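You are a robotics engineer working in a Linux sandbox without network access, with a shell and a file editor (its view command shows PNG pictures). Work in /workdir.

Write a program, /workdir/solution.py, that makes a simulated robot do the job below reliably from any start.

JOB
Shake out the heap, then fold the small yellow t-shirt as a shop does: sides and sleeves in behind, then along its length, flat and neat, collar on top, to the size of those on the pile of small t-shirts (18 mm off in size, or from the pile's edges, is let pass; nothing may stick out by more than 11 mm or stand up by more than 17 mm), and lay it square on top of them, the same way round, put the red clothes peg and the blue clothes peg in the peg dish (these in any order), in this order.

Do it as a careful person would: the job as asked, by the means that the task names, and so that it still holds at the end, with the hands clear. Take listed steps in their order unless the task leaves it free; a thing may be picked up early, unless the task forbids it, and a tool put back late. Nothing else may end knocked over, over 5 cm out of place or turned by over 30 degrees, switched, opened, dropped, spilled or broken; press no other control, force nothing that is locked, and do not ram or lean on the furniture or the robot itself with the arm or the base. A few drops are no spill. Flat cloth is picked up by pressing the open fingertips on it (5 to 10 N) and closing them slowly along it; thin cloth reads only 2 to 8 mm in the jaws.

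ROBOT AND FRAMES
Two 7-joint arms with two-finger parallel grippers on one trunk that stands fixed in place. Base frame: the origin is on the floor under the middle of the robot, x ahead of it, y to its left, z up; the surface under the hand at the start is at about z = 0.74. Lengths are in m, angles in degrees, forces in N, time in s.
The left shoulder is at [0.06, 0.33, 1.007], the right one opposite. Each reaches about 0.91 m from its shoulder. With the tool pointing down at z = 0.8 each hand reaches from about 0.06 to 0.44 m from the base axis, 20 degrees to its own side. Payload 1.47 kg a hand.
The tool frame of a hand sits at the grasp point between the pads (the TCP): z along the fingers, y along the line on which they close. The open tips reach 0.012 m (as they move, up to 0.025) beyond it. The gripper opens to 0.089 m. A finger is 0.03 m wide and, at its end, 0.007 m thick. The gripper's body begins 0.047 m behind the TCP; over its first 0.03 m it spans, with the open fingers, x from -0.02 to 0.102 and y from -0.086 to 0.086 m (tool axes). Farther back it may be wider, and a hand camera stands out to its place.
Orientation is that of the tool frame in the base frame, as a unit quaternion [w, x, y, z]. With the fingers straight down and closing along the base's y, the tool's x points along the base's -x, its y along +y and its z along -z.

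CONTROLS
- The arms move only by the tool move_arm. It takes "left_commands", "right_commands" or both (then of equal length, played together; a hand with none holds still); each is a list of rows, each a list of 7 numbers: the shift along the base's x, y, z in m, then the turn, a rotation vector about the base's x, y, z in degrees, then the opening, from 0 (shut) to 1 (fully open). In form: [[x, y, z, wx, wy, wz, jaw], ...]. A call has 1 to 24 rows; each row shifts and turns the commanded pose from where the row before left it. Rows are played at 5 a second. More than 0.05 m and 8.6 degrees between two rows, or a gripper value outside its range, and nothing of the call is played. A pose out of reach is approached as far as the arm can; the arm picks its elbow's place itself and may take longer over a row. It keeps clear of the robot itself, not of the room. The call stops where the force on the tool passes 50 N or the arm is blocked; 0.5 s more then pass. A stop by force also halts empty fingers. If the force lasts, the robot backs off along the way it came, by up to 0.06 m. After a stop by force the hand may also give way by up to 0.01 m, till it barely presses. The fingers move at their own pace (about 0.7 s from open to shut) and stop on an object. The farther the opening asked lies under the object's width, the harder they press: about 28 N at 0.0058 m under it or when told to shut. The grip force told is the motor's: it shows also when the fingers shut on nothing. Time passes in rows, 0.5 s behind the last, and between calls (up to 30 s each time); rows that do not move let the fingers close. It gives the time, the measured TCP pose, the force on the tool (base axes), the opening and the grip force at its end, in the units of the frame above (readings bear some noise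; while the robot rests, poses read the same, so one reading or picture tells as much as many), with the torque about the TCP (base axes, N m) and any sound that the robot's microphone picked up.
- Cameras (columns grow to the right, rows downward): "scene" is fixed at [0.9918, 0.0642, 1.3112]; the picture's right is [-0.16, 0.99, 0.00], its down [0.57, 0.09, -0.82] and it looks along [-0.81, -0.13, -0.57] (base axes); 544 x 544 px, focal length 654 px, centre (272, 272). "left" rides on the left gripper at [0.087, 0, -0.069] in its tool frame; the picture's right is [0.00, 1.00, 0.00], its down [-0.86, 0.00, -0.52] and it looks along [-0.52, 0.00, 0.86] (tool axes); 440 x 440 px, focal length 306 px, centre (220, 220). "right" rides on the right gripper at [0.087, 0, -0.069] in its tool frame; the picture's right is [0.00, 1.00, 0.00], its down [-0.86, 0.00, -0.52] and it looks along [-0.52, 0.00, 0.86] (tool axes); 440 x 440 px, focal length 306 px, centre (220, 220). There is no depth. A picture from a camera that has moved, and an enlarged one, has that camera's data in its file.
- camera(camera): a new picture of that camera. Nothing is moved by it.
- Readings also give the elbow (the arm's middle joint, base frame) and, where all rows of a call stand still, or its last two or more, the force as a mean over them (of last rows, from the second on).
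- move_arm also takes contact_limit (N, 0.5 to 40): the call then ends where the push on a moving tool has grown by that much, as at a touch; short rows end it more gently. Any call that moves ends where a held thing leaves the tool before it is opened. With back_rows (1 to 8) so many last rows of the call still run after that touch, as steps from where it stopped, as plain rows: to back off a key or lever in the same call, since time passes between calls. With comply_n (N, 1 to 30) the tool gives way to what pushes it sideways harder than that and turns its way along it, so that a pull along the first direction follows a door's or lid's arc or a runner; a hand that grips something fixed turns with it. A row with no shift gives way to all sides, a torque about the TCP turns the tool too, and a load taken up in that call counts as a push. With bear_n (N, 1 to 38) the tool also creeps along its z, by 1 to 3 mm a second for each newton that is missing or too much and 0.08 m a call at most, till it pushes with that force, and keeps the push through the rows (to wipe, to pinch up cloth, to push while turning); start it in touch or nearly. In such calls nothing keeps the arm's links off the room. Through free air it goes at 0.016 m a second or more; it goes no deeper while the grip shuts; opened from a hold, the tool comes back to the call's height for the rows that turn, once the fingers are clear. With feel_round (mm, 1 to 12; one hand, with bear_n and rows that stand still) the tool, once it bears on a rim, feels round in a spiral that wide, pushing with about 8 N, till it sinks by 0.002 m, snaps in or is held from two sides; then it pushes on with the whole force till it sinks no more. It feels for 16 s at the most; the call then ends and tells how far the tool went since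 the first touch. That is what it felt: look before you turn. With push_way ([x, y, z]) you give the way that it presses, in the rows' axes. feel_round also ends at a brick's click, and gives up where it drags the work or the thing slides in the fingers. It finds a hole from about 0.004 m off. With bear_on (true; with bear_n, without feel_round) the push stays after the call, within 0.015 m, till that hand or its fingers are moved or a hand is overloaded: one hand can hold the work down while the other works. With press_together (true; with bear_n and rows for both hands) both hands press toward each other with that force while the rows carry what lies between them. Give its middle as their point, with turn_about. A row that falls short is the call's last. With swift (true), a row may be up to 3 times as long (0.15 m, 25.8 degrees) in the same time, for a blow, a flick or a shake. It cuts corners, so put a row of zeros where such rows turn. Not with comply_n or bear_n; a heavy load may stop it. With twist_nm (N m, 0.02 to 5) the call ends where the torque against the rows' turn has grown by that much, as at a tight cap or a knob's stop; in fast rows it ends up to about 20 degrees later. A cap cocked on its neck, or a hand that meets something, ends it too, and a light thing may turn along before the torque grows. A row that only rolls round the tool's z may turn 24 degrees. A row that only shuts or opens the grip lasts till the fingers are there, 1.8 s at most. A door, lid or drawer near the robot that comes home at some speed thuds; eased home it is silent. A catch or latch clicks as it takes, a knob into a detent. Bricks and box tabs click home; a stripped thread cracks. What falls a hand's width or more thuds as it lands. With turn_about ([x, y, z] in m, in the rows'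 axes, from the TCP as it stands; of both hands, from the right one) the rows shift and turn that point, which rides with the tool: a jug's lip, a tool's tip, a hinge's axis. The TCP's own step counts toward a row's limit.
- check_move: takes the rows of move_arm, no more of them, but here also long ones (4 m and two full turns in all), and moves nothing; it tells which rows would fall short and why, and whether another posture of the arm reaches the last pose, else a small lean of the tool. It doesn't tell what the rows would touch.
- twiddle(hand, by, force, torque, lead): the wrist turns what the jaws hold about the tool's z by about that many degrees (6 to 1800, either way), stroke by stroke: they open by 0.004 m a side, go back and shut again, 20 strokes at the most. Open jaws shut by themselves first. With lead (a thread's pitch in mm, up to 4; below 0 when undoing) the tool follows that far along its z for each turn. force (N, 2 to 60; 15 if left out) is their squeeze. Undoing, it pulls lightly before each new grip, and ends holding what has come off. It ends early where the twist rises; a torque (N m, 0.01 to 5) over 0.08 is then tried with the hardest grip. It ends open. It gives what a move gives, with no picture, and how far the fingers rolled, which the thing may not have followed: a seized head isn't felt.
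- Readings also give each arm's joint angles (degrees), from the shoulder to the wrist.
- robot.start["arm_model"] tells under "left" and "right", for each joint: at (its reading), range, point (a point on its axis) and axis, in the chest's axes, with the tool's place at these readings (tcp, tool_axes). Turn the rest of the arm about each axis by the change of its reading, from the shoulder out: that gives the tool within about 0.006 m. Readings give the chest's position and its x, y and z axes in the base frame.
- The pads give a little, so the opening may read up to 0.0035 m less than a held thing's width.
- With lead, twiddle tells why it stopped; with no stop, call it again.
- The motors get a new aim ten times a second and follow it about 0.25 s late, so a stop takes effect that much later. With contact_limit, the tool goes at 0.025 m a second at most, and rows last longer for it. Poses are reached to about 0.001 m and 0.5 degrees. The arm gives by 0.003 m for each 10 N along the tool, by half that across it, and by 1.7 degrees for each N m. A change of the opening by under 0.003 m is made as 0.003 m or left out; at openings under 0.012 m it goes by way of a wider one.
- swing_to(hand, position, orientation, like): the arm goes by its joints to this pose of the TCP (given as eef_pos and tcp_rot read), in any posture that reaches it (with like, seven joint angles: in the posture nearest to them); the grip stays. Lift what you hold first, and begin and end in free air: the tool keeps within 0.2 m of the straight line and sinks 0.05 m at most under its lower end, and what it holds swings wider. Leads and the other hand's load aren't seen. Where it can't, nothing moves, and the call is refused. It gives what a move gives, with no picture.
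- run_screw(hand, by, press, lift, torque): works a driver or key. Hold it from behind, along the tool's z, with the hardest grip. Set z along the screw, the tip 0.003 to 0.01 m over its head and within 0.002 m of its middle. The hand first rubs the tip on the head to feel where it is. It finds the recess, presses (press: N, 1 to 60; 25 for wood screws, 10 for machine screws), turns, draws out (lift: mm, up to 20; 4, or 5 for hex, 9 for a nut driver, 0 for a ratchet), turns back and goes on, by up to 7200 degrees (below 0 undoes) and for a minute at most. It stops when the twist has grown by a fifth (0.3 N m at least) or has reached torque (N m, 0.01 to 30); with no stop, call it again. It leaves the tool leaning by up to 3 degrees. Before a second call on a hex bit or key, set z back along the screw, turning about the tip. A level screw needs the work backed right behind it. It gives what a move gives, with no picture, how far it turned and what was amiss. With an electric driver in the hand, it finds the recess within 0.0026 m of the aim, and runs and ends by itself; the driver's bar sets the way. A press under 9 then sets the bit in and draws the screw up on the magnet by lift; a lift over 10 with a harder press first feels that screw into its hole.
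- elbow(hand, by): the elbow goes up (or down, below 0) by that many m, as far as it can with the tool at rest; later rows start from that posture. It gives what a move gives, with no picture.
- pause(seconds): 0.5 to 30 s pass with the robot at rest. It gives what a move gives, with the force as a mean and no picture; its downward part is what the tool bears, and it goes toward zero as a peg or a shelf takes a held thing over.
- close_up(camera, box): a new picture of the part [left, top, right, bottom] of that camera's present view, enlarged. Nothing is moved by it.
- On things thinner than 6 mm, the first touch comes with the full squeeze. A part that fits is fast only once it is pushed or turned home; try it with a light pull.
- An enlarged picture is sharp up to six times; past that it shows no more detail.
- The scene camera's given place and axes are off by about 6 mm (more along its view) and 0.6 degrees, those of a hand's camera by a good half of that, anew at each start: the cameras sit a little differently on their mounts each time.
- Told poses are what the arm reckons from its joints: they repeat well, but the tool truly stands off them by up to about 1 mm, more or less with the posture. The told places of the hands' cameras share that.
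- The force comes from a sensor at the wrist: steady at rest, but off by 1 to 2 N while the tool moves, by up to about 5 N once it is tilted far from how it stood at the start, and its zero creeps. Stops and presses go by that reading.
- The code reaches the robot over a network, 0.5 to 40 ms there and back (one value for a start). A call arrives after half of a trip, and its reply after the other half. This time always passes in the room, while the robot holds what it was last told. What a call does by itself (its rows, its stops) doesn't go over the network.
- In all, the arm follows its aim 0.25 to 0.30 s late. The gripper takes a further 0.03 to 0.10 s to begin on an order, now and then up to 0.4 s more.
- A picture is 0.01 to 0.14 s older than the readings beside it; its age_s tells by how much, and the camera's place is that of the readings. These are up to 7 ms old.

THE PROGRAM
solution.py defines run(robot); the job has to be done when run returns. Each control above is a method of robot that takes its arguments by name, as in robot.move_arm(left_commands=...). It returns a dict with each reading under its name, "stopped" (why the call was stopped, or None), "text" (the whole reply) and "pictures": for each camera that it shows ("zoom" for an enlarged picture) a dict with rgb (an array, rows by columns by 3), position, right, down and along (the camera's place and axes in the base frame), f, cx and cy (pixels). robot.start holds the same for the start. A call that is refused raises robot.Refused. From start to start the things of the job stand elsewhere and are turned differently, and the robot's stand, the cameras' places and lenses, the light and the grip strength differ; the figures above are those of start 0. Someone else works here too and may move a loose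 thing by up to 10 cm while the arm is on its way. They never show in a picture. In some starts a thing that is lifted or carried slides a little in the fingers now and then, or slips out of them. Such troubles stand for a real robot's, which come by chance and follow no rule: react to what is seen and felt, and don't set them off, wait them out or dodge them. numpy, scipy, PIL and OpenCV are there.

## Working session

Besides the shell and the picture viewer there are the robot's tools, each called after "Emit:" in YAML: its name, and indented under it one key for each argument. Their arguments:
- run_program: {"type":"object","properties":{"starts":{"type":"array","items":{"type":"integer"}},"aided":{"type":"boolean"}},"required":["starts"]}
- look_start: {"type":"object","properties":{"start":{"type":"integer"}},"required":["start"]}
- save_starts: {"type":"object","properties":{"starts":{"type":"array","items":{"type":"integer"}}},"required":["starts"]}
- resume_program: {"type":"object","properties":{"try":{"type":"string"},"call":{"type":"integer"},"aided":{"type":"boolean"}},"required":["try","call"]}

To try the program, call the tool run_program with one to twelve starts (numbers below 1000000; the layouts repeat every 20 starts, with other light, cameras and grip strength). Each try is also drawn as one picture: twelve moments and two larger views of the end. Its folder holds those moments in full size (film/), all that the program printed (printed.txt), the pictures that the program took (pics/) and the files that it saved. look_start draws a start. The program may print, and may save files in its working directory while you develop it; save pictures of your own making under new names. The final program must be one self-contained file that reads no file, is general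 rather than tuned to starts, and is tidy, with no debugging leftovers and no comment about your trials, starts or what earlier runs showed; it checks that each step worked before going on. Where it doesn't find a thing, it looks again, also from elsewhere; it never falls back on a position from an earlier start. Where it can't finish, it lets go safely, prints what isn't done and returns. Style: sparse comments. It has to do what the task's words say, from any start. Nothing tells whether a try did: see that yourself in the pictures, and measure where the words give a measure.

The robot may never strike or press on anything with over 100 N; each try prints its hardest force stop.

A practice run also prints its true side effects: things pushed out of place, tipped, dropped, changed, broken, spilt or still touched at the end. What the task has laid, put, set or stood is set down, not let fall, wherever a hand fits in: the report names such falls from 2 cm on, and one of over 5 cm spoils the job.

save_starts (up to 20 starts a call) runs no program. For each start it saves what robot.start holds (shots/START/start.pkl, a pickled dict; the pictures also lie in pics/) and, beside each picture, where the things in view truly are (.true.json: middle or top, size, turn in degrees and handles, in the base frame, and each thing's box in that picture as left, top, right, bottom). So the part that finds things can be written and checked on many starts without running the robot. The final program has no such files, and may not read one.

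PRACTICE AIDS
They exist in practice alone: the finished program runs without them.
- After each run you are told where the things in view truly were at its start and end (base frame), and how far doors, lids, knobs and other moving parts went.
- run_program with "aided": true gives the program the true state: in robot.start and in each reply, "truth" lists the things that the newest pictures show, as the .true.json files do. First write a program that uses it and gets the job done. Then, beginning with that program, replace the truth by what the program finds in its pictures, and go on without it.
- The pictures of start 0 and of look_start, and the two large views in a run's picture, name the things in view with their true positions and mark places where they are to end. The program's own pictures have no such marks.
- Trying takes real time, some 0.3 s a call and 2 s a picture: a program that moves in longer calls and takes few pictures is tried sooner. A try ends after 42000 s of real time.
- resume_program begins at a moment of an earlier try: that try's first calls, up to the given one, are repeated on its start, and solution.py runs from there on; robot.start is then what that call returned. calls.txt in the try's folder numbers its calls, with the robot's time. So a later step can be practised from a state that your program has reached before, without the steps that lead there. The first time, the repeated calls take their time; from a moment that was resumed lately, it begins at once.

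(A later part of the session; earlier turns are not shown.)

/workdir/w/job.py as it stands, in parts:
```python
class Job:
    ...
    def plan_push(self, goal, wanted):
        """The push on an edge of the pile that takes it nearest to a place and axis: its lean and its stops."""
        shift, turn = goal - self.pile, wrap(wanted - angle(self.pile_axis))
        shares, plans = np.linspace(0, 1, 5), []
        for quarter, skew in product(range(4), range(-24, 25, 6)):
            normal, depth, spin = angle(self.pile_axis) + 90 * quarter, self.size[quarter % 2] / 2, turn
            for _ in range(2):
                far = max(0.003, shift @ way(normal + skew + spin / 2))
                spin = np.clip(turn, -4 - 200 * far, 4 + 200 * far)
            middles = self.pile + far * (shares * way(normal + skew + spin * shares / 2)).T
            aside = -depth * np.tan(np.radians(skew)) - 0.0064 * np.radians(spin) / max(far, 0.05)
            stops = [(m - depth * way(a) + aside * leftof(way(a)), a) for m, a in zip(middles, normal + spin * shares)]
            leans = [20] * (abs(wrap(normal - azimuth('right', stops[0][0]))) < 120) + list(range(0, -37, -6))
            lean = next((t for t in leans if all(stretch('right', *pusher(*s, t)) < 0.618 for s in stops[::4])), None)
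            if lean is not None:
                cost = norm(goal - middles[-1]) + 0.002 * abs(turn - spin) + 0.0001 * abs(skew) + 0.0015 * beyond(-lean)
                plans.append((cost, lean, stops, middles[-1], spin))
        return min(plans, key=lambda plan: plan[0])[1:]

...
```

```bash
cd /workdir; for f in dbg.py tail.py fake.py mock3.py lay.py; do echo "## $f"; cat w/$f; done; echo "## t.py"; cat /tmp/t.py
```

```text
## dbg.py
import sys, time, traceback, signal
np.set_printoptions(precision=3, suppress=True, linewidth=250)
LOG = open('log.txt', 'w'); T0 = time.time(); TRUTH = {}
def say(*a): print(*[round(float(x), 4) if isinstance(x, (float, np.floating)) else x for x in a], file=LOG, flush=True)
def _dog(*a): raise SystemExit('watchdog')
try: signal.signal(signal.SIGVTALRM, _dog); signal.setitimer(signal.ITIMER_VIRTUAL, 600, 5)
except Exception as e: say('no watchdog', e)
class Spy:
    def __init__(s, robot): s.robot = robot; s.start = robot.start; s.Refused = robot.Refused; s.n = 0; s.note(robot.start); s.old = None
    def note(s, r):
        for t in r.get('truth') or []:
            if 'centre' in t:
                if 'yellow' not in t['name'] and (t['name'] not in TRUTH or norm(np.subtract(t['centre'], TRUTH[t['name']]['centre'])) > 0.003): say('   thing', t['name'], t['centre'], t.get('yaw'), t.get('tilt'))
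                TRUTH[t['name']] = t
    def __getattr__(s, name):
        def call(**k):
            if time.time() - T0 > LIMIT and name == 'camera' and not getattr(s, 'late', 0): s.late = 1; raise Unfinished('real time')
            r = getattr(s.robot, name)(**k); s.n += 1
            f = sys._getframe(1); names = []
            while f and f.f_code.co_name != 'run': names.append(f.f_code.co_name); f = f.f_back
            tag = '.'.join(n for n in names[::-1] if n not in ('play', 'move', 'flatten', 'fold'))
            if name == 'camera':
                say(f'#{s.n} look', k['camera'], tag)
                for t in r.get('truth') or []:
                    if 'yellow' in t['name']: say('   truth', {k: v for k, v in t.items() if k not in ('name', 'box')})
                s.note(r); return r
            if name == 'check_move': return r
            hs = [h for h in HANDS if h + '_commands' in k or k.get('hand') == h]
            say(f"#{s.n} [{r['time_s']:.1f}s/{time.time()-T0:.0f}] {tag or 'run'}", *[f"{h[0]}:{np.array(r[h+'_eef_pos'])} F{np.array(r[h+'_force'])} w{r[h+'_width']} J{np.round(r[h+'_joint angles']).astype(int)}" for h in hs])
            for l in r['text'].split('\n'):
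                key = l.split(':')[0]
                if l and not (key.startswith(('left_', 'right_', 'chest', 'time_s', 'truth', 'stops so far', 'hardest')) or 'allow a turn' in key): say('     >', l[:260])
            return r
        return call
LIMIT = 9000
## tail.py
_run = run
def run(robot):
    global VARIANT
    VARIANT = 'RF'[int(round(robot.start['right_eef_pos'][0] * 1e4)) % 2]
    say('VARIANT', VARIANT)
    spy = Spy(robot); jobs = []; init = Job.__init__
    Job.__init__ = lambda s, r: (init(s, r), jobs.append(s))[0]
    try: _run(spy)
    except Exception: say(traceback.format_exc())
    try:
        j = jobs[0]; spy.late = 1
        if hasattr(j, 'drawn'):
            c = j.pile + max(0, j.drawn - 0.012) * (j.drawn > 0.03) * j.pile_axis
            for dy in (-0.06, 0.06): j.peek('right', c + [-0.02, dy], 0.04, 0.36)
    except Exception: say(traceback.format_exc())
## fake.py
SH = {'poly': None}
def flat_poly(o, u, k=1.):
    h = [(0, .1725), (.27, .1725), (.262, .215), (.345, .25), (.43, .16), (.46, .06)]
    return np.array([o + k * a * u + b * leftof(u) for a, b in h + [(a, -b) for a, b in h[::-1]]])
def rect(c, u, L, W):
    SH['rect'] = np.array(c), u, L, W
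    SH['poly'] = np.array([c + a * L / 2 * u + b * W / 2 * leftof(u) for a, b in ((1, 1), (1, -1), (-1, -1), (-1, 1))])
real_shirt = View.shirt
def fake_shirt(self):
    if SH['poly'] is None: return real_shirt(self)
    m = cv2.fillPoly(np.zeros(GN, 'u1'), [cell(SH['poly']).round().astype('i4')], 1) & self.seen
    return next(iter(blobs(m, 0.004)), None)
View.shirt = fake_shirt
real_motif = View.motif
View.motif = lambda s: real_motif(s) & (SH['poly'] is None)
real_holding = Arms.holding
Arms.holding = lambda s, hs: list(hs) if SH['poly'] is not None else real_holding(s, hs)
real_release = Arms.release
def fake_release(s, hands, away=np.zeros(2)):
    f = sys._getframe(1); L = f.f_locals; name = f.f_code.co_name
    mid = np.mean([s.nib(h)[:2] for h in hands], 0)
    if SH['poly'] is None: pass
    elif name == 'trail':
        SH['poly'] = np.array([mid + a * LINE + b * leftof(LINE) for a, b in ((-.01, 0), (.1, .06), (.4, .08), (.48, 0), (.4, -.08), (.1, -.06))])
    elif name == 'spread':
        if L['drag'][0] > 0: SH['poly'] = flat_poly(mid - 0.29 * L['drag'], L['drag'], 0.93)
        else: SH['poly'] = flat_poly(mid + 0.01 * L['drag'], -L['drag'])
    elif name == 'fold_side' and 'paths' in L:
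        P = SH['poly'] - L['origin']; a, b = P @ L['u'], P @ L['v']
        SH['poly'] = L['origin'] + a[:, None] * L['u'] + (np.minimum(b, L['self'].crease(a)) + L['pull'])[:, None] * L['v']
    elif name == 'fold_length':
        rect(L['origin'] + (L['fold'] - L['back'] + 0.115) * L['u'], L['u'], 0.23, 0.215)
    elif name == 'turn_over':
        rect(mid - 0.11 * L['u'], -L['u'], 0.245, 0.215)
    elif name == 'stack':
        rect(L['self'].pile, L['pu'], 0.245, 0.215)
    real_release(s, hands, away)
Arms.release = fake_release
real_slide = Job.slide
def slide(s, middle, heading, stops):
    real_slide(s, middle, heading, stops)
    c, u, L, W = SH['rect']; rect(stops[-1][0], way(angle(u) + stops[-1][1]), L, W)
Job.slide = slide
real_survey = Job.survey
def survey(s):
    real_survey(s); a = s.arms; c = s.shirt.centre
    if not OFFLINE:
        for k in range(3):
            xy, out = s.shirt.inside(s.shirt.flap(), 0.023 + 0.008 * k); xy = s.free(xy)
            if a.pinch({'right': (xy, natural('right', xy, angle(out)))}, 0.045): break
        a.carry({'right': [at(xy, 0.2)]}, 0.1); a.grip['right'] = -40, 0
        a.carry({'right': [at([0.5, -0.5], 0.62), at([0.2, -1.1], 0.6)]}, 0.1)
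        a.play({'right': [[0, 0, 0, 0, 0, 0, 1]] * 4})
    SH['poly'] = np.array([c + 0.1 * way(t) for t in range(0, 360, 30)])
    s.home()
Job.survey = survey
OFFLINE = 'mock' in sys.modules or 'mock3' in sys.argv[0]
## mock3.py
import sys, os, json, numpy as np, cv2
sys.path.insert(0,'/workdir/w')
from mock import *
from util import project
class Free:
    def __init__(s,k): s.k=k; s.at=k.at; s.p,s.R,s.P,s.A=k.fk(k.at)
    def fk(s,q): return s.p,s.R,s.P,s.A
    def ik(s,p,R,q,n=0): s.p,s.R=p,R; return np.radians([20,0,0,90,0,90,0]),0
class Mock3(Mock):
    def gap(s): return 1
    def __init__(s,i):
        Mock.__init__(s,i); s.k={h:Free(k) for h,k in s.k.items()}; s.things={}
        for cam in ('scene','left','right'):
            for t in json.load(open(f'/workdir/shots/{i}/pics/000_{cam}.true.json'))['things']:
                if 'centre' in t: s.things[t['name']]=t
        s.start['truth']=[]; s.heap=np.array(s.things['small yellow t-shirt']['centre'])
        if 'small folded green t-shirt' not in s.things: s.things['small folded green t-shirt']=dict(centre=list(s.heap+[0,-0.35,0]),size=[.215,.244,.021],yaw=-85)
    def move_arm(s,**k):
        f=sys._getframe(1); names={}
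        while f: names[f.f_code.co_name]=f.f_locals; f=f.f_back
        if 'nudge_pile' in names and 'back' in names['nudge_pile']:
            L=names['nudge_pile']; t=s.things['small folded green t-shirt']; t['centre'][:2]=list(np.array(t['centre'][:2])+L['by']*L['u'])
        if 'put_peg' in names and 'move' not in names and 'jaw' in names['put_peg'] and 'goal' in names['put_peg']:
            L=names['put_peg']; s.things[L['colour']+' clothes peg']['centre'][:2]=list(L['goal']); s.things[L['colour']+' clothes peg']['yaw']=sol.angle(L['u'])
        r=Mock.move_arm(s,**k)
        if 'put_peg' in names: r['left_width']=max(r['left_width'],0.016)
        return r
    def camera(s,camera):
        r=s.reply(); p,R,_,_=s.k[camera].fk(s.q[camera])
        pic=dict(position=p+R@[0.087,0,-0.069],right=R@[0,1,0],down=R@[-0.855,0,-0.519],along=R@[-0.519,0,0.855],f=306,cx=220,cy=220)
        im=np.zeros((440,440,3),'u1'); im[:]=(120,100,90)
        def poly(P,c):
            uv,z=project(pic,P)
            if (z>0.01).all(): cv2.fillPoly(im,[np.round((uv-0.5)*16).astype('i4')],c,cv2.LINE_AA,4)
        e=s.heap[0]-0.24
        for x in np.arange(e,1.3,0.2):
            for y in np.arange(-1.2,0.8,0.2): poly([[x,y,.74],[x+.21,y,.74],[x+.21,y+.21,.74],[x,y+.21,.74]],(185,140,98))
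        for n,c,z in (('small folded green t-shirt',(70,120,85),.781),('peg dish',(20,90,95),.768),('red clothes peg',(170,30,25),.75),('blue clothes peg',(25,60,160),.75)):
            t=s.things.get(n)
            if not t: continue
            a=np.radians(t['yaw']); u=np.array([np.cos(a),np.sin(a)]); v=np.array([-u[1],u[0]])
            poly([[*(t['centre'][:2]+i*u*t['size'][0]/2+j*v*t['size'][1]/2),z] for i,j in ((1,1),(1,-1),(-1,-1),(-1,1))],c)
        if sol.SH['poly'] is None: poly([[*(s.heap[:2]+0.1*np.array([np.cos(t),np.sin(t)])),0.75] for t in np.arange(0,6.28,0.5)],(190,145,25))
        pic['rgb']=im; r['pictures']={camera:pic}; return r
os.makedirs('/tmp/m'+sys.argv[1],exist_ok=True); os.chdir('/tmp/m'+sys.argv[1]); sys.path.insert(0,'/workdir')
import solution as sol
sol.run(Mock3(int(sys.argv[1])))
## lay.py
import glob, re, numpy as np
LAY={}
for d in sorted(glob.glob('/workdir/runs/019_*')+glob.glob('/workdir/runs/020_*')):
    n=int(d.split('start')[1])%20; t=open(d+'/log.txt').read()
    LAY[n]=eval(t.split('ALL ')[1].split('\n')[0]); LAY[n]['dir']=d; LAY[n]['edge']=float(re.search(r'^edge (\S+)',t,re.M).group(1))
def rect(t):
    c=np.array(t['centre'][:2]); a=np.radians(t['yaw']); u=np.array([np.cos(a),np.sin(a)]); v=np.array([-u[1],u[0]])
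    return np.array([c+i*u*t['size'][0]/2+j*v*t['size'][1]/2 for i,j in ((1,1),(1,-1),(-1,-1),(-1,1))])
if __name__=='__main__':
    for n,L in LAY.items():
        f=lambda k:(np.round(L[k]['centre'][:2],2).tolist(),L[k].get('yaw')) if k in L else None
        print(n,'edge',L['edge'],'heap',f('small yellow t-shirt')[0],'pile',f('small folded green t-shirt'),'dish',f('peg dish'),'hamper',f('small linen hamper'),[k for k in L if not re.search('t-shirt|peg|hamper|patch|dir|edge',k)])
## t.py
import sys,time; sys.path.insert(0,'/workdir/w')
from rv import *
from lay import *
for f in ('head','consts','vis','arms','job'): exec(open(f'/workdir/w/{f}.py').read())
def say(*a): pass
def sheet(ims,n,name='a'):
    ims=ims+[ims[0]*0]*(-len(ims)%n); save(f'/workdir/w/{name}.png',np.vstack([np.hstack(ims[i:i+n]) for i in range(0,len(ims),n)]))
class R: start={}
ims=[]
for n,L in LAY.items():
    fs=sorted(glob.glob(L['dir']+'/pics/*right.png'))[1:]; ps=[load(f) for f in fs]
    i=next(i for i in range(len(ps)-1) if norm(ps[i+1]['position'][:2]-ps[i]['position'][:2]-[0.08,0.09])<0.01)
    j=Job(R); j.edge=L['edge']; t=time.time()
    vs=[View(p) for p in ps[i-1:i+2]]
    j.pile,j.pile_axis,*s=View(ps[-3],0.037).things('green',0.01)[0].frame(0); j.size=np.add(s,(0.009,0.006))
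    for m in tall_things(vs[1:]): j.things[0.1]|=m
    for v in vs[:2]: j.note(v)
    t1=time.time(); j.room=j.chart(); o,u=j.site(); t2=time.time()
    im=vs[0].rgb.astype('u1')//2
    for h,c in ((0.1,(255,0,0)),(0.03,(0,255,255)),(0.012,(0,0,255))): im[j.things[h]>0]=c
    P=lambda p,c,k=1:cv2.polylines(im,[cell(p).round().astype(int)],True,c,k)
    P(corners(j.pile,j.pile_axis,*j.size),(0,255,0),2)
    P([o+a*u+b*leftof(u) for a,b in list(OUTLINE)+[(a,-b) for a,b in OUTLINE[::-1]]],(255,255,0),2)
    j.shirt=blobs(filled(corners(o+0.25*u,u,0.23,0.2)))[0]
    p,T,ax=j.berth(); t3=time.time(); P(corners(p,ax,*j.size),(0,200,0),2); P(corners(T,ax,*j.size),(255,150,0),2)
    home=j.pile,angle(j.pile_axis); out=[]
    for k in range(5):
        if j.strain(j.pile,j.pile_axis)<0.008: break
        lean,stops,e,spin=j.plan_push(p,angle(ax)); j.pile,j.pile_axis=e,way(angle(j.pile_axis)+spin); out.append((lean,round(wrap(stops[0][1])),round(spin)))
        cv2.polylines(im,[cell([s[0] for s in stops]).round().astype(int)],False,(255,255,255),2)
    t4=time.time(); back=[]
    for k in range(5):
        off=norm(home[0]-j.pile)
        if max(off,0.0025*abs(home[1]-angle(j.pile_axis)))<0.003+0.0015*k: break
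        lean,stops,e,spin=j.plan_push(home[0]+(off>0.07)*np.array([-0.006,0.025]),home[1]); j.pile,j.pile_axis=e,way(angle(j.pile_axis)+spin); back.append((lean,round(wrap(stops[0][1])),round(spin)))
        cv2.polylines(im,[cell([s[0] for s in stops]).round().astype(int)],False,(255,0,255),2)
    tr=next(t for t in np.arange(0.43,0.2,-0.01) if norm(at(o+(t+0.012)*u+0.15*leftof(u),0.41)-SHOULDER['left'])<0.895)
    print(n,o.round(3),round(angle(u)),'trav',round(tr,2),'P',p.round(2),round(angle(ax)),'T',T.round(2),out,back,np.diff([t,t1,t2,t3,t4]).round(1))
    im=cv2.resize(im[60:500,130:660],(400,332),interpolation=cv2.INTER_AREA); cv2.putText(im,str(n),(10,25),0,0.7,(255,255,255),2); ims.append(im)
sheet(ims,4)
```

```bash
cd /workdir; sed -i "s/leans = \[20\] \* (abs(wrap(normal - azimuth('right', stops\[0\]\[0\]))) < 120) + list(range(0, -37, -6))/leans = [20] * bool(abs(wrap(normal - azimuth('right', stops[0][0]))) < 120) + list(range(0, -37, -6))/" w/job.py; grep -n "leans =" w/job.py; rm -f w/a.png; timeout 550 python3 /tmp/t.py
```

```text
464:            leans = [20] * bool(abs(wrap(normal - azimuth('right', stops[0][0]))) < 120) + list(range(0, -37, -6))
0 [ 0.385 -0.25 ] 0 trav 0.43 P [ 0.42 -0.49] 10 T [ 0.54 -0.19] [(0, -178, 8)] [(20, 10, -8), (20, -88, 0)] [1.4 0.1 0.2 0. ]
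1 [ 0.385 -0.26 ] -3 trav 0.4 P [ 0.42 -0.49] 10 T [ 0.54 -0.19] [(-6, 82, 18)] [(20, -80, -18), (20, -98, 0)] [1.5 0.1 0.2 0. ]
2 [ 0.385 -0.26 ] -6 trav 0.38 P [ 0.38 -0.5 ] 10 T [ 0.5  -0.23] [(0, 80, 20)] [(20, -80, -20), (20, -100, 0)] [1.3 0.1 0.2 0. ]
3 [ 0.385 -0.24 ] -3 trav 0.42 P [ 0.49 -0.46] 15 T [ 0.53 -0.2 ] [(-30, 93, 12)] [(20, -75, -12), (20, -87, 0)] [1.4 0.1 0.2 0. ]
4 [ 0.385 -0.24 ] 0 trav 0.43 P [ 0.48 -0.46] 15 T [ 0.57 -0.17] [(-18, 101, 4)] [(20, -75, -4), (20, -79, 0)] [1.3 0.1 0.2 0. ]
5 [ 0.42 -0.27] 0 trav 0.38 P [ 0.52 -0.43] 15 T [ 0.56 -0.18] [(-18, 93, 12)] [(20, -75, -12), (20, -87, 0)] [1.4 0.1 0.2 0. ]
6 [ 0.418 -0.26 ] 0 trav 0.39 P [ 0.52 -0.44] 15 T [ 0.56 -0.12] [(-36, 98, 7), (0, -165, 0)] [(20, -75, -7), (20, -82, 0)] [1.4 0.1 0.2 0. ]
7 [ 0.385 -0.25 ] -3 trav 0.41 P [ 0.39 -0.5 ] 5 T [ 0.52 -0.19] [(0, 80, 15), (0, -175, 0)] [(20, 5, -15), (20, -100, 0), (20, -100, 0)] [1.2 0.1 0.2 0. ]
8 [ 0.385 -0.24 ] -3 trav 0.42 P [ 0.43 -0.48] 15 T [ 0.56 -0.18] [(0, 106, -1)] [(20, -75, 1), (20, -74, 0)] [1.4 0.1 0.2 0. ]
9 [ 0.433 -0.25 ] -3 trav 0.36 P [ 0.52 -0.43] 15 T [ 0.57 -0.19] [(-12, 102, 3)] [(20, -75, -3), (20, -78, 0)] [1.2 0.1 0.1 0. ]
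10 [ 0.385 -0.24 ] 3 trav 0.43 P [ 0.42 -0.49] 10 T [ 0.54 -0.19] [(0, 104, -4)] [(20, -80, 4), (20, -76, 0)] [1.3 0.1 0.2 0. ]
11 [ 0.42 -0.24] 0 trav 0.4 P [ 0.53 -0.43] 20 T [ 0.59 -0.16] [(-24, 109, 1)] [(20, -70, -1), (20, -71, 0)] [1.5 0.1 0.2 0. ]
12 [ 0.429 -0.24 ] 3 trav 0.41 P [ 0.53 -0.43] 20 T [ 0.59 -0.15] [(-36, 109, 1)] [(20, -70, -1), (20, -71, 0)] [1.3 0.1 0.2 0. ]
13 [ 0.385 -0.27 ] -6 trav 0.38 P [ 0.39 -0.5 ] 10 T [ 0.48 -0.23] [(0, 95, 5)] [(20, -80, -5), (20, -85, 0)] [1.4 0.1 0.2 0. ]
14 [ 0.385 -0.23 ] 9 trav 0.43 P [ 0.42 -0.49] 10 T [ 0.57 -0.14] [(0, 168, 17), (0, 95, 5)] [(20, 10, -17), (20, -97, -5)] [1.2 0.1 0.2 0. ]
15 [ 0.385 -0.27 ] -3 trav 0.4 P [ 0.48 -0.46] 15 T [ 0.54 -0.19] [(-36, 100, 5)] [(20, -75, -5), (20, -80, 0)] [1.4 0.1 0.2 0. ]
16 [ 0.424 -0.26 ] 0 trav 0.39 P [ 0.52 -0.43] 15 T [ 0.57 -0.17] [(-30, 71, 34), (20, -75, 0), (20, -75, 0), (20, -75, 0), (20, -75, 0)] [(20, 15, -5), (20, 10, -5), (20, 6, -5), (20, 1, -5), (20, -3, -5)] [1.3 0.1 0.2 0.1]
17 [ 0.385 -0.23 ] -3 trav 0.42 P [ 0.42 -0.49] 10 T [ 0.52 -0.2 ] [(20, 79, 21)] [(20, -80, -15), (20, -96, -5)] [1.3 0.1 0.2 0. ]
18 [ 0.385 -0.27 ] -3 trav 0.4 P [ 0.42 -0.49] 10 T [ 0.54 -0.19] [(-18, 87, 13)] [(20, -80, -13), (20, -93, 0)] [1.4 0.1 0.2 0. ]
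19 [ 0.385 -0.24 ] -3 trav 0.42 P [ 0.38 -0.5 ] 10 T [ 0.54 -0.19] [(0, 102, -2)] [(20, -80, 2), (20, -78, 0)] [1.2 0.1 0.3 0. ]
```

View /workdir/w/a.png

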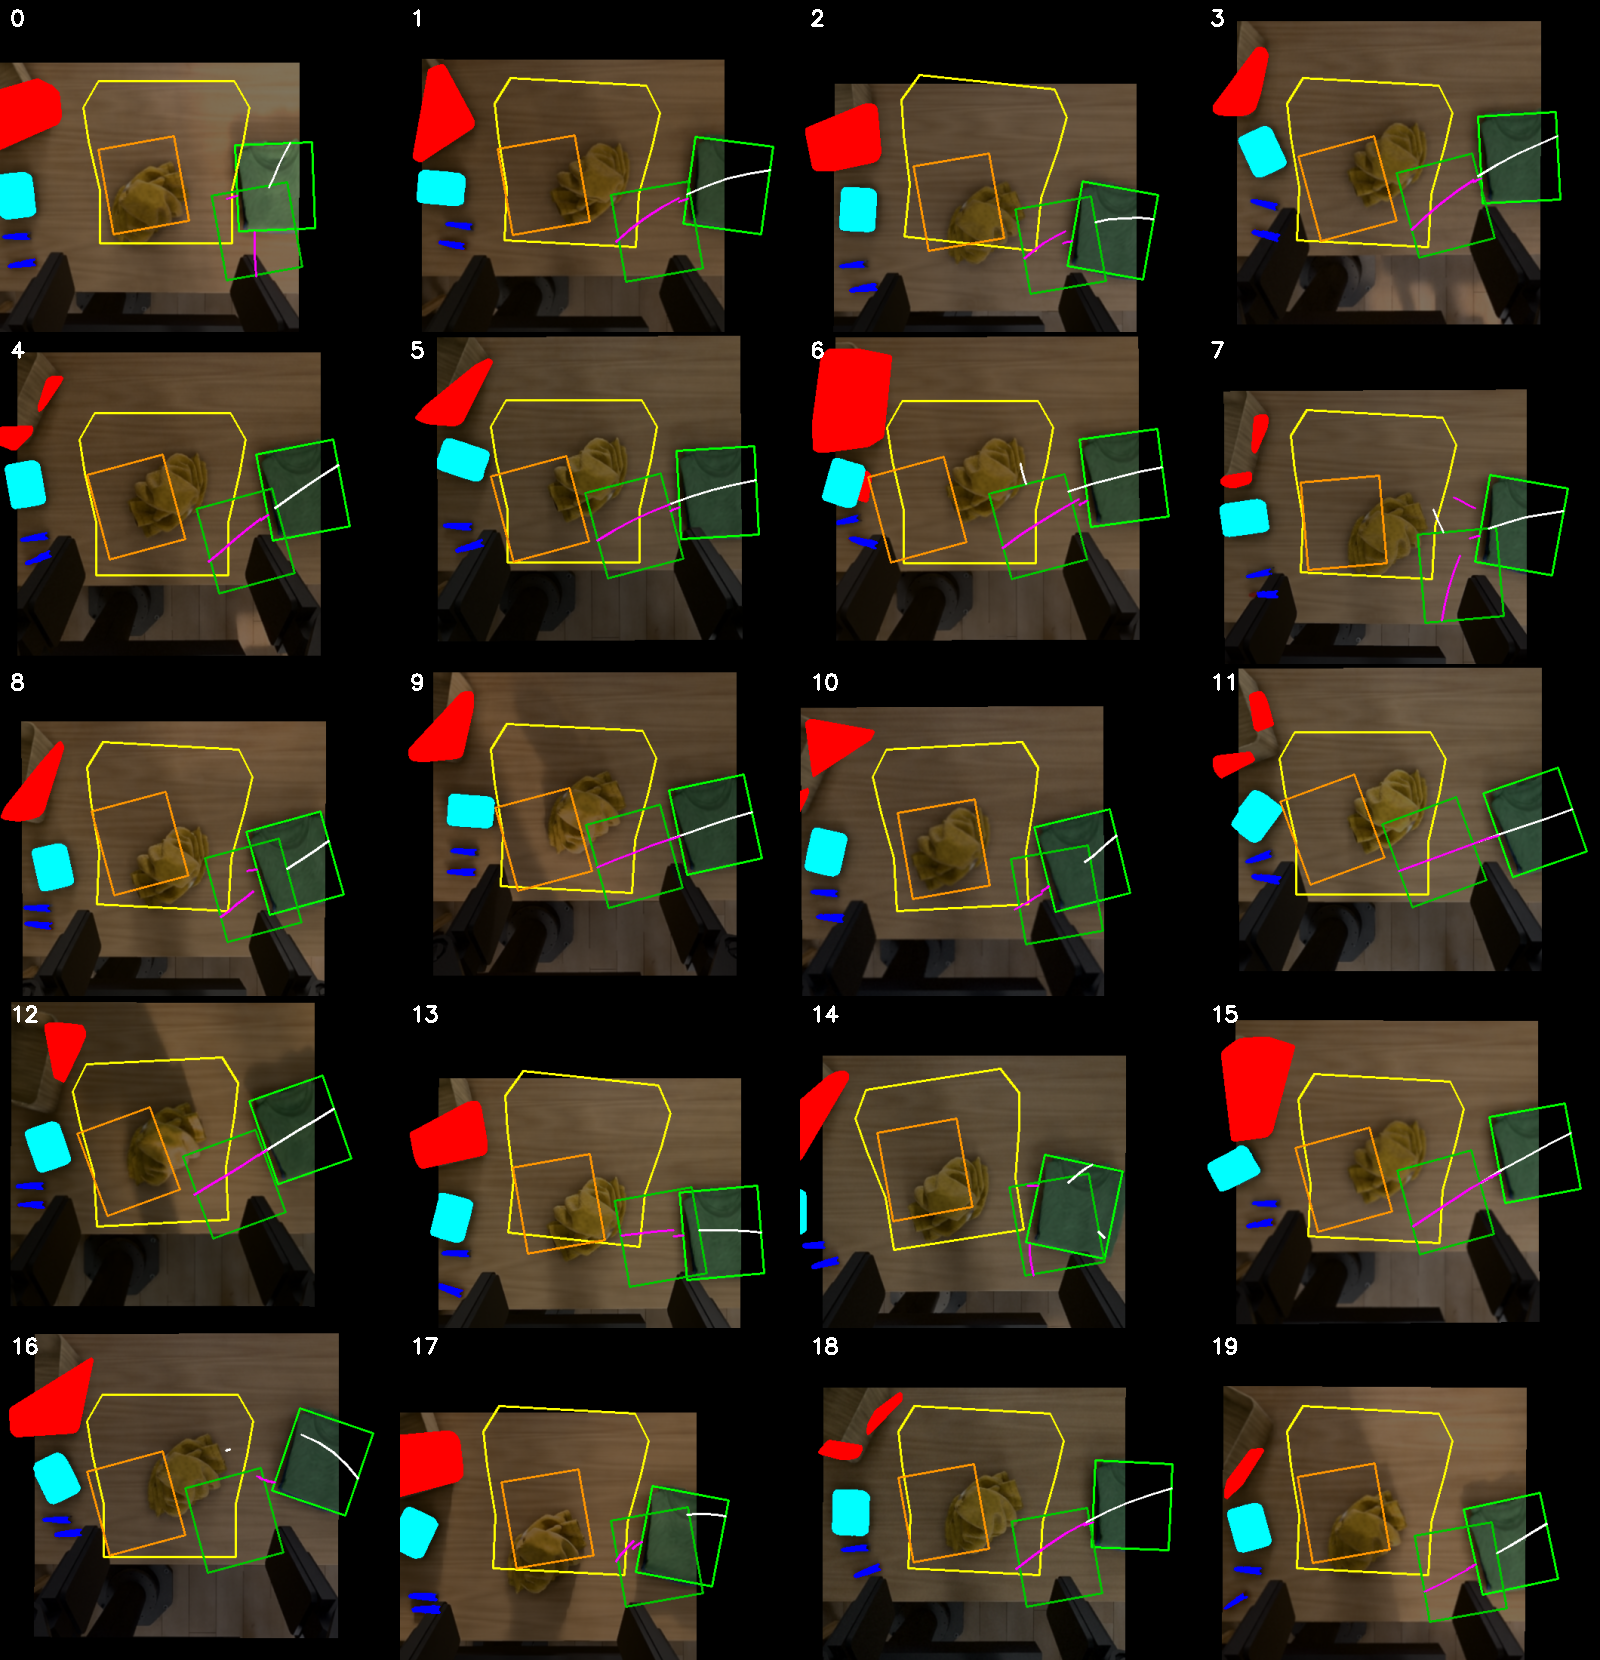

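```bash
cd /workdir; ls runs | tr '\n' ' '; echo; grep -n -A22 "def nudge_pile" w/job_v1.py; grep -h "thing small folded" runs/018_*/log.txt | head -60
```

```text
002_start0 003_start0 004_start0 004_start1 004_start13 004_start17 004_start2 004_start5 005_start0 005_start1 005_start10 005_start14 005_start4 005_start8 006_start0 006_start1 006_start10 006_start12 006_start14 006_start17 006_start19 006_start2 006_start4 006_start5 006_start7 006_start8 007_start16 007_start5 008_start0 008_start1 008_start10 008_start12 008_start14 008_start16 008_start19 008_start2 008_start4 008_start5 008_start7 008_start9 009_start2 010_start0 011_start2 012_start2 013_start2 014_start2 015_start2 016_start2 017_start2 018_start100 018_start102 018_start104 018_start105 018_start106 018_start109 018_start112 018_start113 018_start115 018_start116 018_start117 018_start118 019_start200 019_start201 019_start202 019_start203 019_start204 019_start205 019_start206 019_start207 019_start208 019_start209 020_start210 020_start211 020_start212 020_start213 020_start214 020_start215 020_start216 020_start217 020_start218 020_start219 
376:    def nudge_pile(self, by):
377-        """Moves the pile along its axis with the open fingers: toward the robot if by is below 0."""
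378-        u = self.pile_axis
379-        start = self.pile - np.sign(by) * (self.size[0] / 2 + 0.035) * u
380-        heading, lean = stance('right', start, angle(u), 18 if by > 0 else 0)
381-        rot, low = facing(heading, lean), 0.012 * np.sin(np.radians(lean)) - 0.008
382-        start = start + 0.012 * np.sin(np.radians(lean)) * u
383-        end = start + (by + np.sign(by) * (0.02 - 0.02 * np.tan(np.radians(lean)) * (by < 0))) * u
384-        if self.arms.travel({'right': (at(start, 0.1), rot, 1.)}):
385-            self.arms.move({'right': [(at(start, 0.06), rot)]})
386-            if self.arms.move({'right': [(at(start, low), rot)]}, 0.02, contact_limit=6):
387-                self.arms.move({'right': [(at(end, low), rot)]}, 0.012)
388-            back = self.arms.nib('right')[:2] - np.sign(by) * 0.025 * u
389-            self.arms.move({'right': [(at(back, low + 0.004), rot), (at(back, 0.1), rot)]})
390-
391-    def stack(self, middle, u, length):
392-        """Slides the folded shirt behind the pile and draws it over onto it."""
393-        arms = self.arms
394-        self.find_pile(around(self.pile, 0.2))
395-        self.drawn = 0.
396-        for _ in range(2):
397-            need = next((d for d in np.arange(0, 0.13, 0.005)
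398-                         if span('right', self.pile + (self.size[0] / 2 + GAP + 0.012 - d) * self.pile_axis) < 0.722), 0.13)
   thing small folded green t-shirt [0.536, -0.534, 0.771] -86.0 0
   thing small folded blue t-shirt [0.537, -0.54, 0.75] -89.0 0
   thing small folded green t-shirt [0.421, -0.639, 0.771] -100.0 0
   thing small folded blue t-shirt [0.418, -0.653, 0.75] -102.0 0
   thing small folded green t-shirt [0.606, -0.613, 0.771] -79.0 0
   thing small folded blue t-shirt [0.608, -0.614, 0.75] -81.0 0
   thing small folded green t-shirt [0.603, -0.616, 0.771] -78.0 0
   thing small folded green t-shirt [0.554, -0.625, 0.771] -80.0 0
   thing small folded blue t-shirt [0.567, -0.625, 0.75] -81.0 0
   thing small folded green t-shirt [0.59, -0.615, 0.771] -78.0 0
   thing small folded blue t-shirt [0.601, -0.615, 0.75] -79.0 0
   thing small folded green t-shirt [0.607, -0.649, 0.771] -87.0 0
   thing small folded blue t-shirt [0.608, -0.655, 0.75] -89.0 0
   thing small folded green t-shirt [0.602, -0.647, 0.771] -87.0 0
   thing small folded blue t-shirt [0.605, -0.654, 0.75] -89.0 0
   thing small folded green t-shirt [0.53, -0.646, 0.771] -88.0 0
   thing small folded blue t-shirt [0.541, -0.655, 0.75] -90.0 0
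   thing small folded green t-shirt [0.588, -0.639, 0.771] -86.0 0
   thing small folded blue t-shirt [0.599, -0.646, 0.75] -87.0 0
   thing small folded green t-shirt [0.647, -0.671, 0.771] -82.0 0
   thing small folded blue t-shirt [0.65, -0.673, 0.75] -84.0 0
   thing small folded green t-shirt [0.639, -0.671, 0.771] -83.0 0
   thing small folded green t-shirt [0.609, -0.644, 0.771] -77.0 0
   thing small folded blue t-shirt [0.611, -0.646, 0.75] -80.0 0
   thing small folded green t-shirt [0.544, -0.654, 0.771] -79.0 0
   thing small folded blue t-shirt [0.558, -0.656, 0.75] -80.0 0
   thing small folded green t-shirt [0.592, -0.641, 0.771] -77.0 0
   thing small folded blue t-shirt [0.603, -0.643, 0.75] -78.0 0
   thing small folded green t-shirt [0.678, -0.606, 0.771] -70.0 0
   thing small folded blue t-shirt [0.681, -0.61, 0.75] -72.0 0
   thing small folded green t-shirt [0.406, -0.664, 0.771] -85.0 0
   thing small folded blue t-shirt [0.408, -0.669, 0.75] -88.0 0
   thing small folded green t-shirt [0.616, -0.697, 0.771] -79.0 0
   thing small folded blue t-shirt [0.618, -0.699, 0.75] -81.0 0
   thing small folded green t-shirt [0.679, -0.662, 0.771] -108.0 0
   thing small folded blue t-shirt [0.675, -0.67, 0.75] -111.0 0
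   thing small folded green t-shirt [0.67, -0.657, 0.771] -110.0 0
   thing small folded green t-shirt [0.663, -0.652, 0.771] -111.0 0
   thing small folded green t-shirt [0.481, -0.561, 0.771] -100.0 0
   thing small folded blue t-shirt [0.478, -0.575, 0.75] -103.0 0
   thing small folded green t-shirt [0.56, -0.694, 0.771] -92.0 0
   thing small folded blue t-shirt [0.557, -0.704, 0.75] -94.0 0
   thing small folded green t-shirt [0.503, -0.69, 0.771] -94.0 0
   thing small folded blue t-shirt [0.511, -0.703, 0.75] -95.0 0
   thing small folded green t-shirt [0.549, -0.687, 0.771] -91.0 0
   thing small folded blue t-shirt [0.555, -0.698, 0.75] -93.0 0
```

```bash
cd /workdir; for d in runs/018_start{100,104,105,109,116}; do echo == $d; grep -n -E "thing small folded|nudge_pile|^pile" $d/log.txt | cut -c1-220 | head -24; done
```

```text
== runs/018_start100
6:   thing small folded green t-shirt [0.536, -0.534, 0.771] -86.0 0
18:   thing small folded blue t-shirt [0.537, -0.54, 0.75] -89.0 0
20:pile [ 0.535 -0.532] 2.6592 [np.float64(0.22050542212188723), np.float64(0.19639490938131907)]
== runs/018_start104
17:   thing small folded green t-shirt [0.606, -0.613, 0.771] -79.0 0
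18:   thing small folded blue t-shirt [0.608, -0.614, 0.75] -81.0 0
21:pile [ 0.605 -0.616] 10.337 [np.float64(0.22288901039529074), np.float64(0.2001694581055894)]
151:   thing small folded green t-shirt [0.603, -0.616, 0.771] -78.0 0
152:pile [ 0.603 -0.62 ] 11.0574 [np.float64(0.2234736081422551), np.float64(0.2001919063819949)]
153:#103 [191.1s/1624] stack.nudge_pile.travel r:[ 0.746 -0.594  0.867] F[-0.2 -0.8  1.7] w0.0889 J[ 145  -59 -153   50  -19   66  -26]
154:#104 [191.9s/1627] stack.nudge_pile r:[ 0.746 -0.591  0.826] F[-0.1  0.1  2.1] w0.0889 J[ 144  -61 -152   54  -21   60  -26]
155:#105 [195.1s/1637] stack.nudge_pile r:[ 0.744 -0.591  0.755] F[-0.7  0.3  2.8] w0.0889 J[ 142  -68 -149   55  -28   55  -23]
156:#106 [197.5s/1652] stack.nudge_pile r:[ 0.694 -0.604  0.755] F[0.7 0.2 0.5] w0.0889 J[ 133  -59 -147   74  -30   47  -22]
157:#107 [198.8s/1657] stack.nudge_pile r:[ 0.719 -0.598  0.863] F[ 0.1  0.3 -0.3] w0.0889 J[ 136  -54 -145   63  -26   62  -23]
161:   thing small folded green t-shirt [0.554, -0.625, 0.771] -80.0 0
162:   thing small folded blue t-shirt [0.567, -0.625, 0.75] -81.0 0
163:pile [ 0.554 -0.628] 9.5845 [np.float64(0.22412545997054686), np.float64(0.2006938753784986)]
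173:pile [ 0.554 -0.629] 9.742 [np.float64(0.22383354609782574), np.float64(0.2008385996571197)]
191:#126 [229.2s/1761] nudge_pile.travel r:[ 0.405 -0.653  0.863] F[-0.3  0.2  0.1] w0.0889 J[  73   -8 -120  135   16   33  -70]
192:#127 [229.9s/1764] nudge_pile r:[ 0.407 -0.653  0.824] F[-0.9  0.6  0.1] w0.0889 J[  77  -16 -125  136    6   25  -65]
193:#128 [233.9s/1776] nudge_pile r:[ 0.404 -0.655  0.758] F[-0.1  0.   0. ] w0.0889 J[  89  -26 -138  136   -2   15  -62]
194:#129 [235.4s/1783] nudge_pile r:[ 0.463 -0.645  0.758] F[-0.2  0.   0. ] w0.0889 J[ 102  -29 -144  129   -6   17  -52]
195:#130 [236.8s/1788] nudge_pile r:[ 0.437 -0.648  0.863] F[0.  0.  0.1] w0.0889 J[  81  -12 -125  132   10   31  -63]
254:   thing small folded green t-shirt [0.59, -0.615, 0.771] -78.0 0
255:   thing small folded blue t-shirt [0.601, -0.615, 0.75] -79.0 0
== runs/018_start105
17:   thing small folded green t-shirt [0.607, -0.649, 0.771] -87.0 0
18:   thing small folded blue t-shirt [0.608, -0.655, 0.75] -89.0 0
20:pile [ 0.601 -0.656] 2.5432 [np.float64(0.22448933835501295), np.float64(0.2018010324623281)]
156:pile [ 0.601 -0.656] 2.5941 [np.float64(0.2241194666940935), np.float64(0.20197404148507758)]
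157:#103 [195.5s/1684] stack.nudge_pile.travel r:[ 0.745 -0.651  0.863] F[ 0.   0.5 -0.3] w0.0888 J[ 128  -70 -120   50  -52   66  -12]
158:#104 [196.4s/1687] stack.nudge_pile r:[ 0.744 -0.65   0.823] F[ 0.1  0.4 -0.8] w0.0888 J[ 128  -73 -121   52  -54   63  -12]
159:#105 [199.7s/1702] stack.nudge_pile r:[ 0.745 -0.649  0.765] F[-0.2  0.2 -0.6] w0.0888 J[ 128  -78 -122   53  -56   57  -11]
161:#106 [201.3s/1709] stack.nudge_pile r:[ 0.768 -0.648  0.863] F[ 0.   0.2 -0.4] w0.0888 J[ 143  -78 -120   25  -52   74  -20]
165:   thing small folded green t-shirt [0.602, -0.647, 0.771] -87.0 0
166:   thing small folded blue t-shirt [0.605, -0.654, 0.75] -89.0 0
170:pile [ 0.596 -0.654] 2.1855 [np.float64(0.22536246376083816), np.float64(0.20255501675090926)]
171:#111 [207.4s/1732] stack.nudge_pile.travel r:[ 0.74  -0.65   0.868] F[-0.6 -0.9  1.2] w0.0888 J[ 130  -70 -120   48  -52   70  -12]
172:#112 [209.0s/1736] stack.nudge_pile r:[ 0.742 -0.645  0.821] F[-0.2  0.2 -0.3] w0.0888 J[ 130  -73 -121   50  -54   66  -11]
173:#113 [212.1s/1749] stack.nudge_pile r:[ 0.741 -0.648  0.759] F[1.4 0.1 1.6] w0.0888 J[ 130  -79 -122   50  -57   60  -11]
174:#114 [213.8s/1762] stack.nudge_pile r:[ 0.672 -0.651  0.757] F[1.1 0.4 1.1] w0.0888 J[ 113  -70 -121   78  -60   52   -4]
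175:#115 [216.0s/1771] stack.nudge_pile r:[ 0.696 -0.649  0.862] F[0.  0.2 0. ] w0.0888 J[ 116  -65 -116   69  -54   64   -7]
179:   thing small folded green t-shirt [0.53, -0.646, 0.771] -88.0 0
180:   thing small folded blue t-shirt [0.541, -0.655, 0.75] -90.0 0
181:pile [ 0.523 -0.655] 0.5725 [np.float64(0.22660821897239847), np.float64(0.20188999646889144)]
191:pile [ 0.524 -0.651] 0.9452 [np.float64(0.22410149245544014), np.float64(0.20154359267643812)]
211:#134 [244.5s/1876] nudge_pile.travel r:[ 0.374 -0.653  0.862] F[ 0.   0.2 -0.5] w0.0888 J[ 40 -55 -88 136 -59  49 -11]
212:#135 [245.2s/1878] nudge_pile r:[ 0.374 -0.653  0.824] F[-0.1  0.5 -0.3] w0.0888 J[ 44 -55 -95 137 -64  44 -10]
213:#136 [248.4s/1890] nudge_pile r:[ 0.373 -0.654  0.758] F[ 0.1  0.3 -0.2] w0.0888 J[  51  -57 -109  136  -74   36   -6]
214:#137 [250.4s/1899] nudge_pile r:[ 0.457 -0.652  0.758] F[-1.4  0.   0.7] w0.0888 J[  68  -60 -111  125  -75   40    2]
== runs/018_start109
18:   thing small folded green t-shirt [0.609, -0.644, 0.771] -77.0 0
19:   thing small folded blue t-shirt [0.611, -0.646, 0.75] -80.0 0
21:pile [ 0.605 -0.649] 11.5293 [np.float64(0.22426789961133736), np.float64(0.20228222005428442)]
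152:pile [ 0.606 -0.648] 11.5066 [np.float64(0.22557342797427415), np.float64(0.20293768626242048)]
153:#102 [194.2s/1826] stack.nudge_pile.travel r:[ 0.749 -0.616  0.865] F[-0.2  0.  -0.4] w0.0888 J[ 142  -60 -152   51  -18   62  -30]
154:#103 [195.0s/1830] stack.nudge_pile r:[ 0.747 -0.62   0.822] F[-0.6 -0.4 -0.5] w0.0888 J[ 139  -63 -148   54  -23   57  -28]
155:#104 [198.1s/1842] stack.nudge_pile r:[ 0.749 -0.619  0.759] F[0.9 0.6 2.4] w0.0888 J[ 140  -69 -148   54  -26   52  -28]
156:#105 [199.8s/1854] stack.nudge_pile r:[ 0.685 -0.632  0.757] F[1.4 0.6 1.6] w0.0888 J[ 129  -57 -148   78  -26   41  -28]
157:#106 [201.9s/1861] stack.nudge_pile r:[ 0.709 -0.628  0.862] F[-0.3  0.6  0.4] w0.0888 J[ 132  -52 -145   68  -22   56  -28]
161:   thing small folded green t-shirt [0.544, -0.654, 0.771] -79.0 0
162:   thing small folded blue t-shirt [0.558, -0.656, 0.75] -80.0 0
163:pile [ 0.541 -0.658] 10.1467 [np.float64(0.22686061199736696), np.float64(0.20292343771540455)]
173:pile [ 0.541 -0.658] 10.0248 [np.float64(0.22602094228849845), np.float64(0.20285492423094453)]
192:#125 [230.9s/1966] nudge_pile.travel r:[ 0.391 -0.684  0.862] F[-0.9  0.7  0.5] w0.0888 J[  69  -13 -121  131    9   34  -70]
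193:#126 [231.8s/1969] nudge_pile r:[ 0.392 -0.684  0.823] F[-0.5  0.2  0.1] w0.0888 J[  75  -19 -126  133    1   28  -65]
194:#127 [234.9s/1978] nudge_pile r:[ 0.391 -0.685  0.759] F[-0.1  0.5  0.3] w0.0888 J[  85  -29 -138  133   -8   18  -61]
195:#128 [237.6s/1990] nudge_pile r:[ 0.463 -0.672  0.759] F[-0.3  0.8  0.3] w0.0888 J[  98  -33 -143  125   -9   19  -52]
196:#129 [239.1s/1995] nudge_pile r:[ 0.439 -0.676  0.864] F[-0.9  0.9  0.1] w0.0888 J[  82  -17 -127  127    3   33  -60]
249:   thing small folded green t-shirt [0.592, -0.641, 0.771] -77.0 0
250:   thing small folded blue t-shirt [0.603, -0.643, 0.75] -78.0 0
== runs/018_start116
17:   thing small folded green t-shirt [0.679, -0.662, 0.771] -108.0 0
18:   thing small folded blue t-shirt [0.675, -0.67, 0.75] -111.0 0
21:pile [ 0.672 -0.66 ] -19.0557 [np.float64(0.22385764099592653), np.float64(0.20117279657160902)]
172:pile [ 0.673 -0.66 ] -19.0646 [np.float64(0.22526567184403612), np.float64(0.20337430785022273)]
173:#113 [211.3s/1584] stack.nudge_pile.travel r:[ 0.807 -0.707  0.866] F[ 0.  -0.8  2.1] w0.0888 J[ 141  -66 -156   49  -30   32    9]
174:#114 [212.1s/1586] stack.nudge_pile r:[ 0.807 -0.704  0.82 ] F[-0.1 -0.4  2.5] w0.0888 J[ 141  -71 -155   49  -35   29   13]
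175:#115 [214.1s/1596] stack.nudge_pile r:[ 0.807 -0.704  0.793] F[ 0.  -0.2  0.4] w0.0888 J[ 141  -74 -154   47  -36   28   12]
177:#116 [215.2s/1602] stack.nudge_pile r:[ 0.82  -0.708  0.773] F[ 0.1 -0.4  1.1] w0.0888 J[ 148  -89 -154   21  -30   37    4]
182:   thing small folded green t-shirt [0.67, -0.657, 0.771] -110.0 0
186:pile [ 0.664 -0.654] -21.2832 [np.float64(0.22471575848217948), np.float64(0.20211369703777635)]
187:#121 [220.2s/1623] stack.nudge_pile.travel r:[ 0.795 -0.708  0.864] F[-0.2 -1.1  1.6] w0.0888 J[ 134  -68 -140   51  -49   38   17]
188:#122 [221.0s/1626] stack.nudge_pile r:[ 0.796 -0.704  0.82 ] F[-0.2 -0.4  1.8] w0.0888 J[ 135  -72 -142   51  -51   34   19]
189:#123 [223.2s/1636] stack.nudge_pile r:[ 0.796 -0.702  0.79 ] F[ 0.3 -0.2  0.5] w0.0888 J[ 135  -75 -142   50  -52   32   19]
191:#124 [224.9s/1643] stack.nudge_pile r:[ 0.81  -0.713  0.769] F[ 0.1 -0.4  0.4] w0.0888 J[ 144  -88 -139   26  -47   40    8]
196:   thing small folded green t-shirt [0.663, -0.652, 0.771] -111.0 0
200:pile [ 0.657 -0.65 ] -22.3962 [np.float64(0.22538211468627145), np.float64(0.2018919718457693)]
211:pile [ 0.657 -0.65 ] -22.446 [np.float64(0.22531451222831123), np.float64(0.20172665940314644)]
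```

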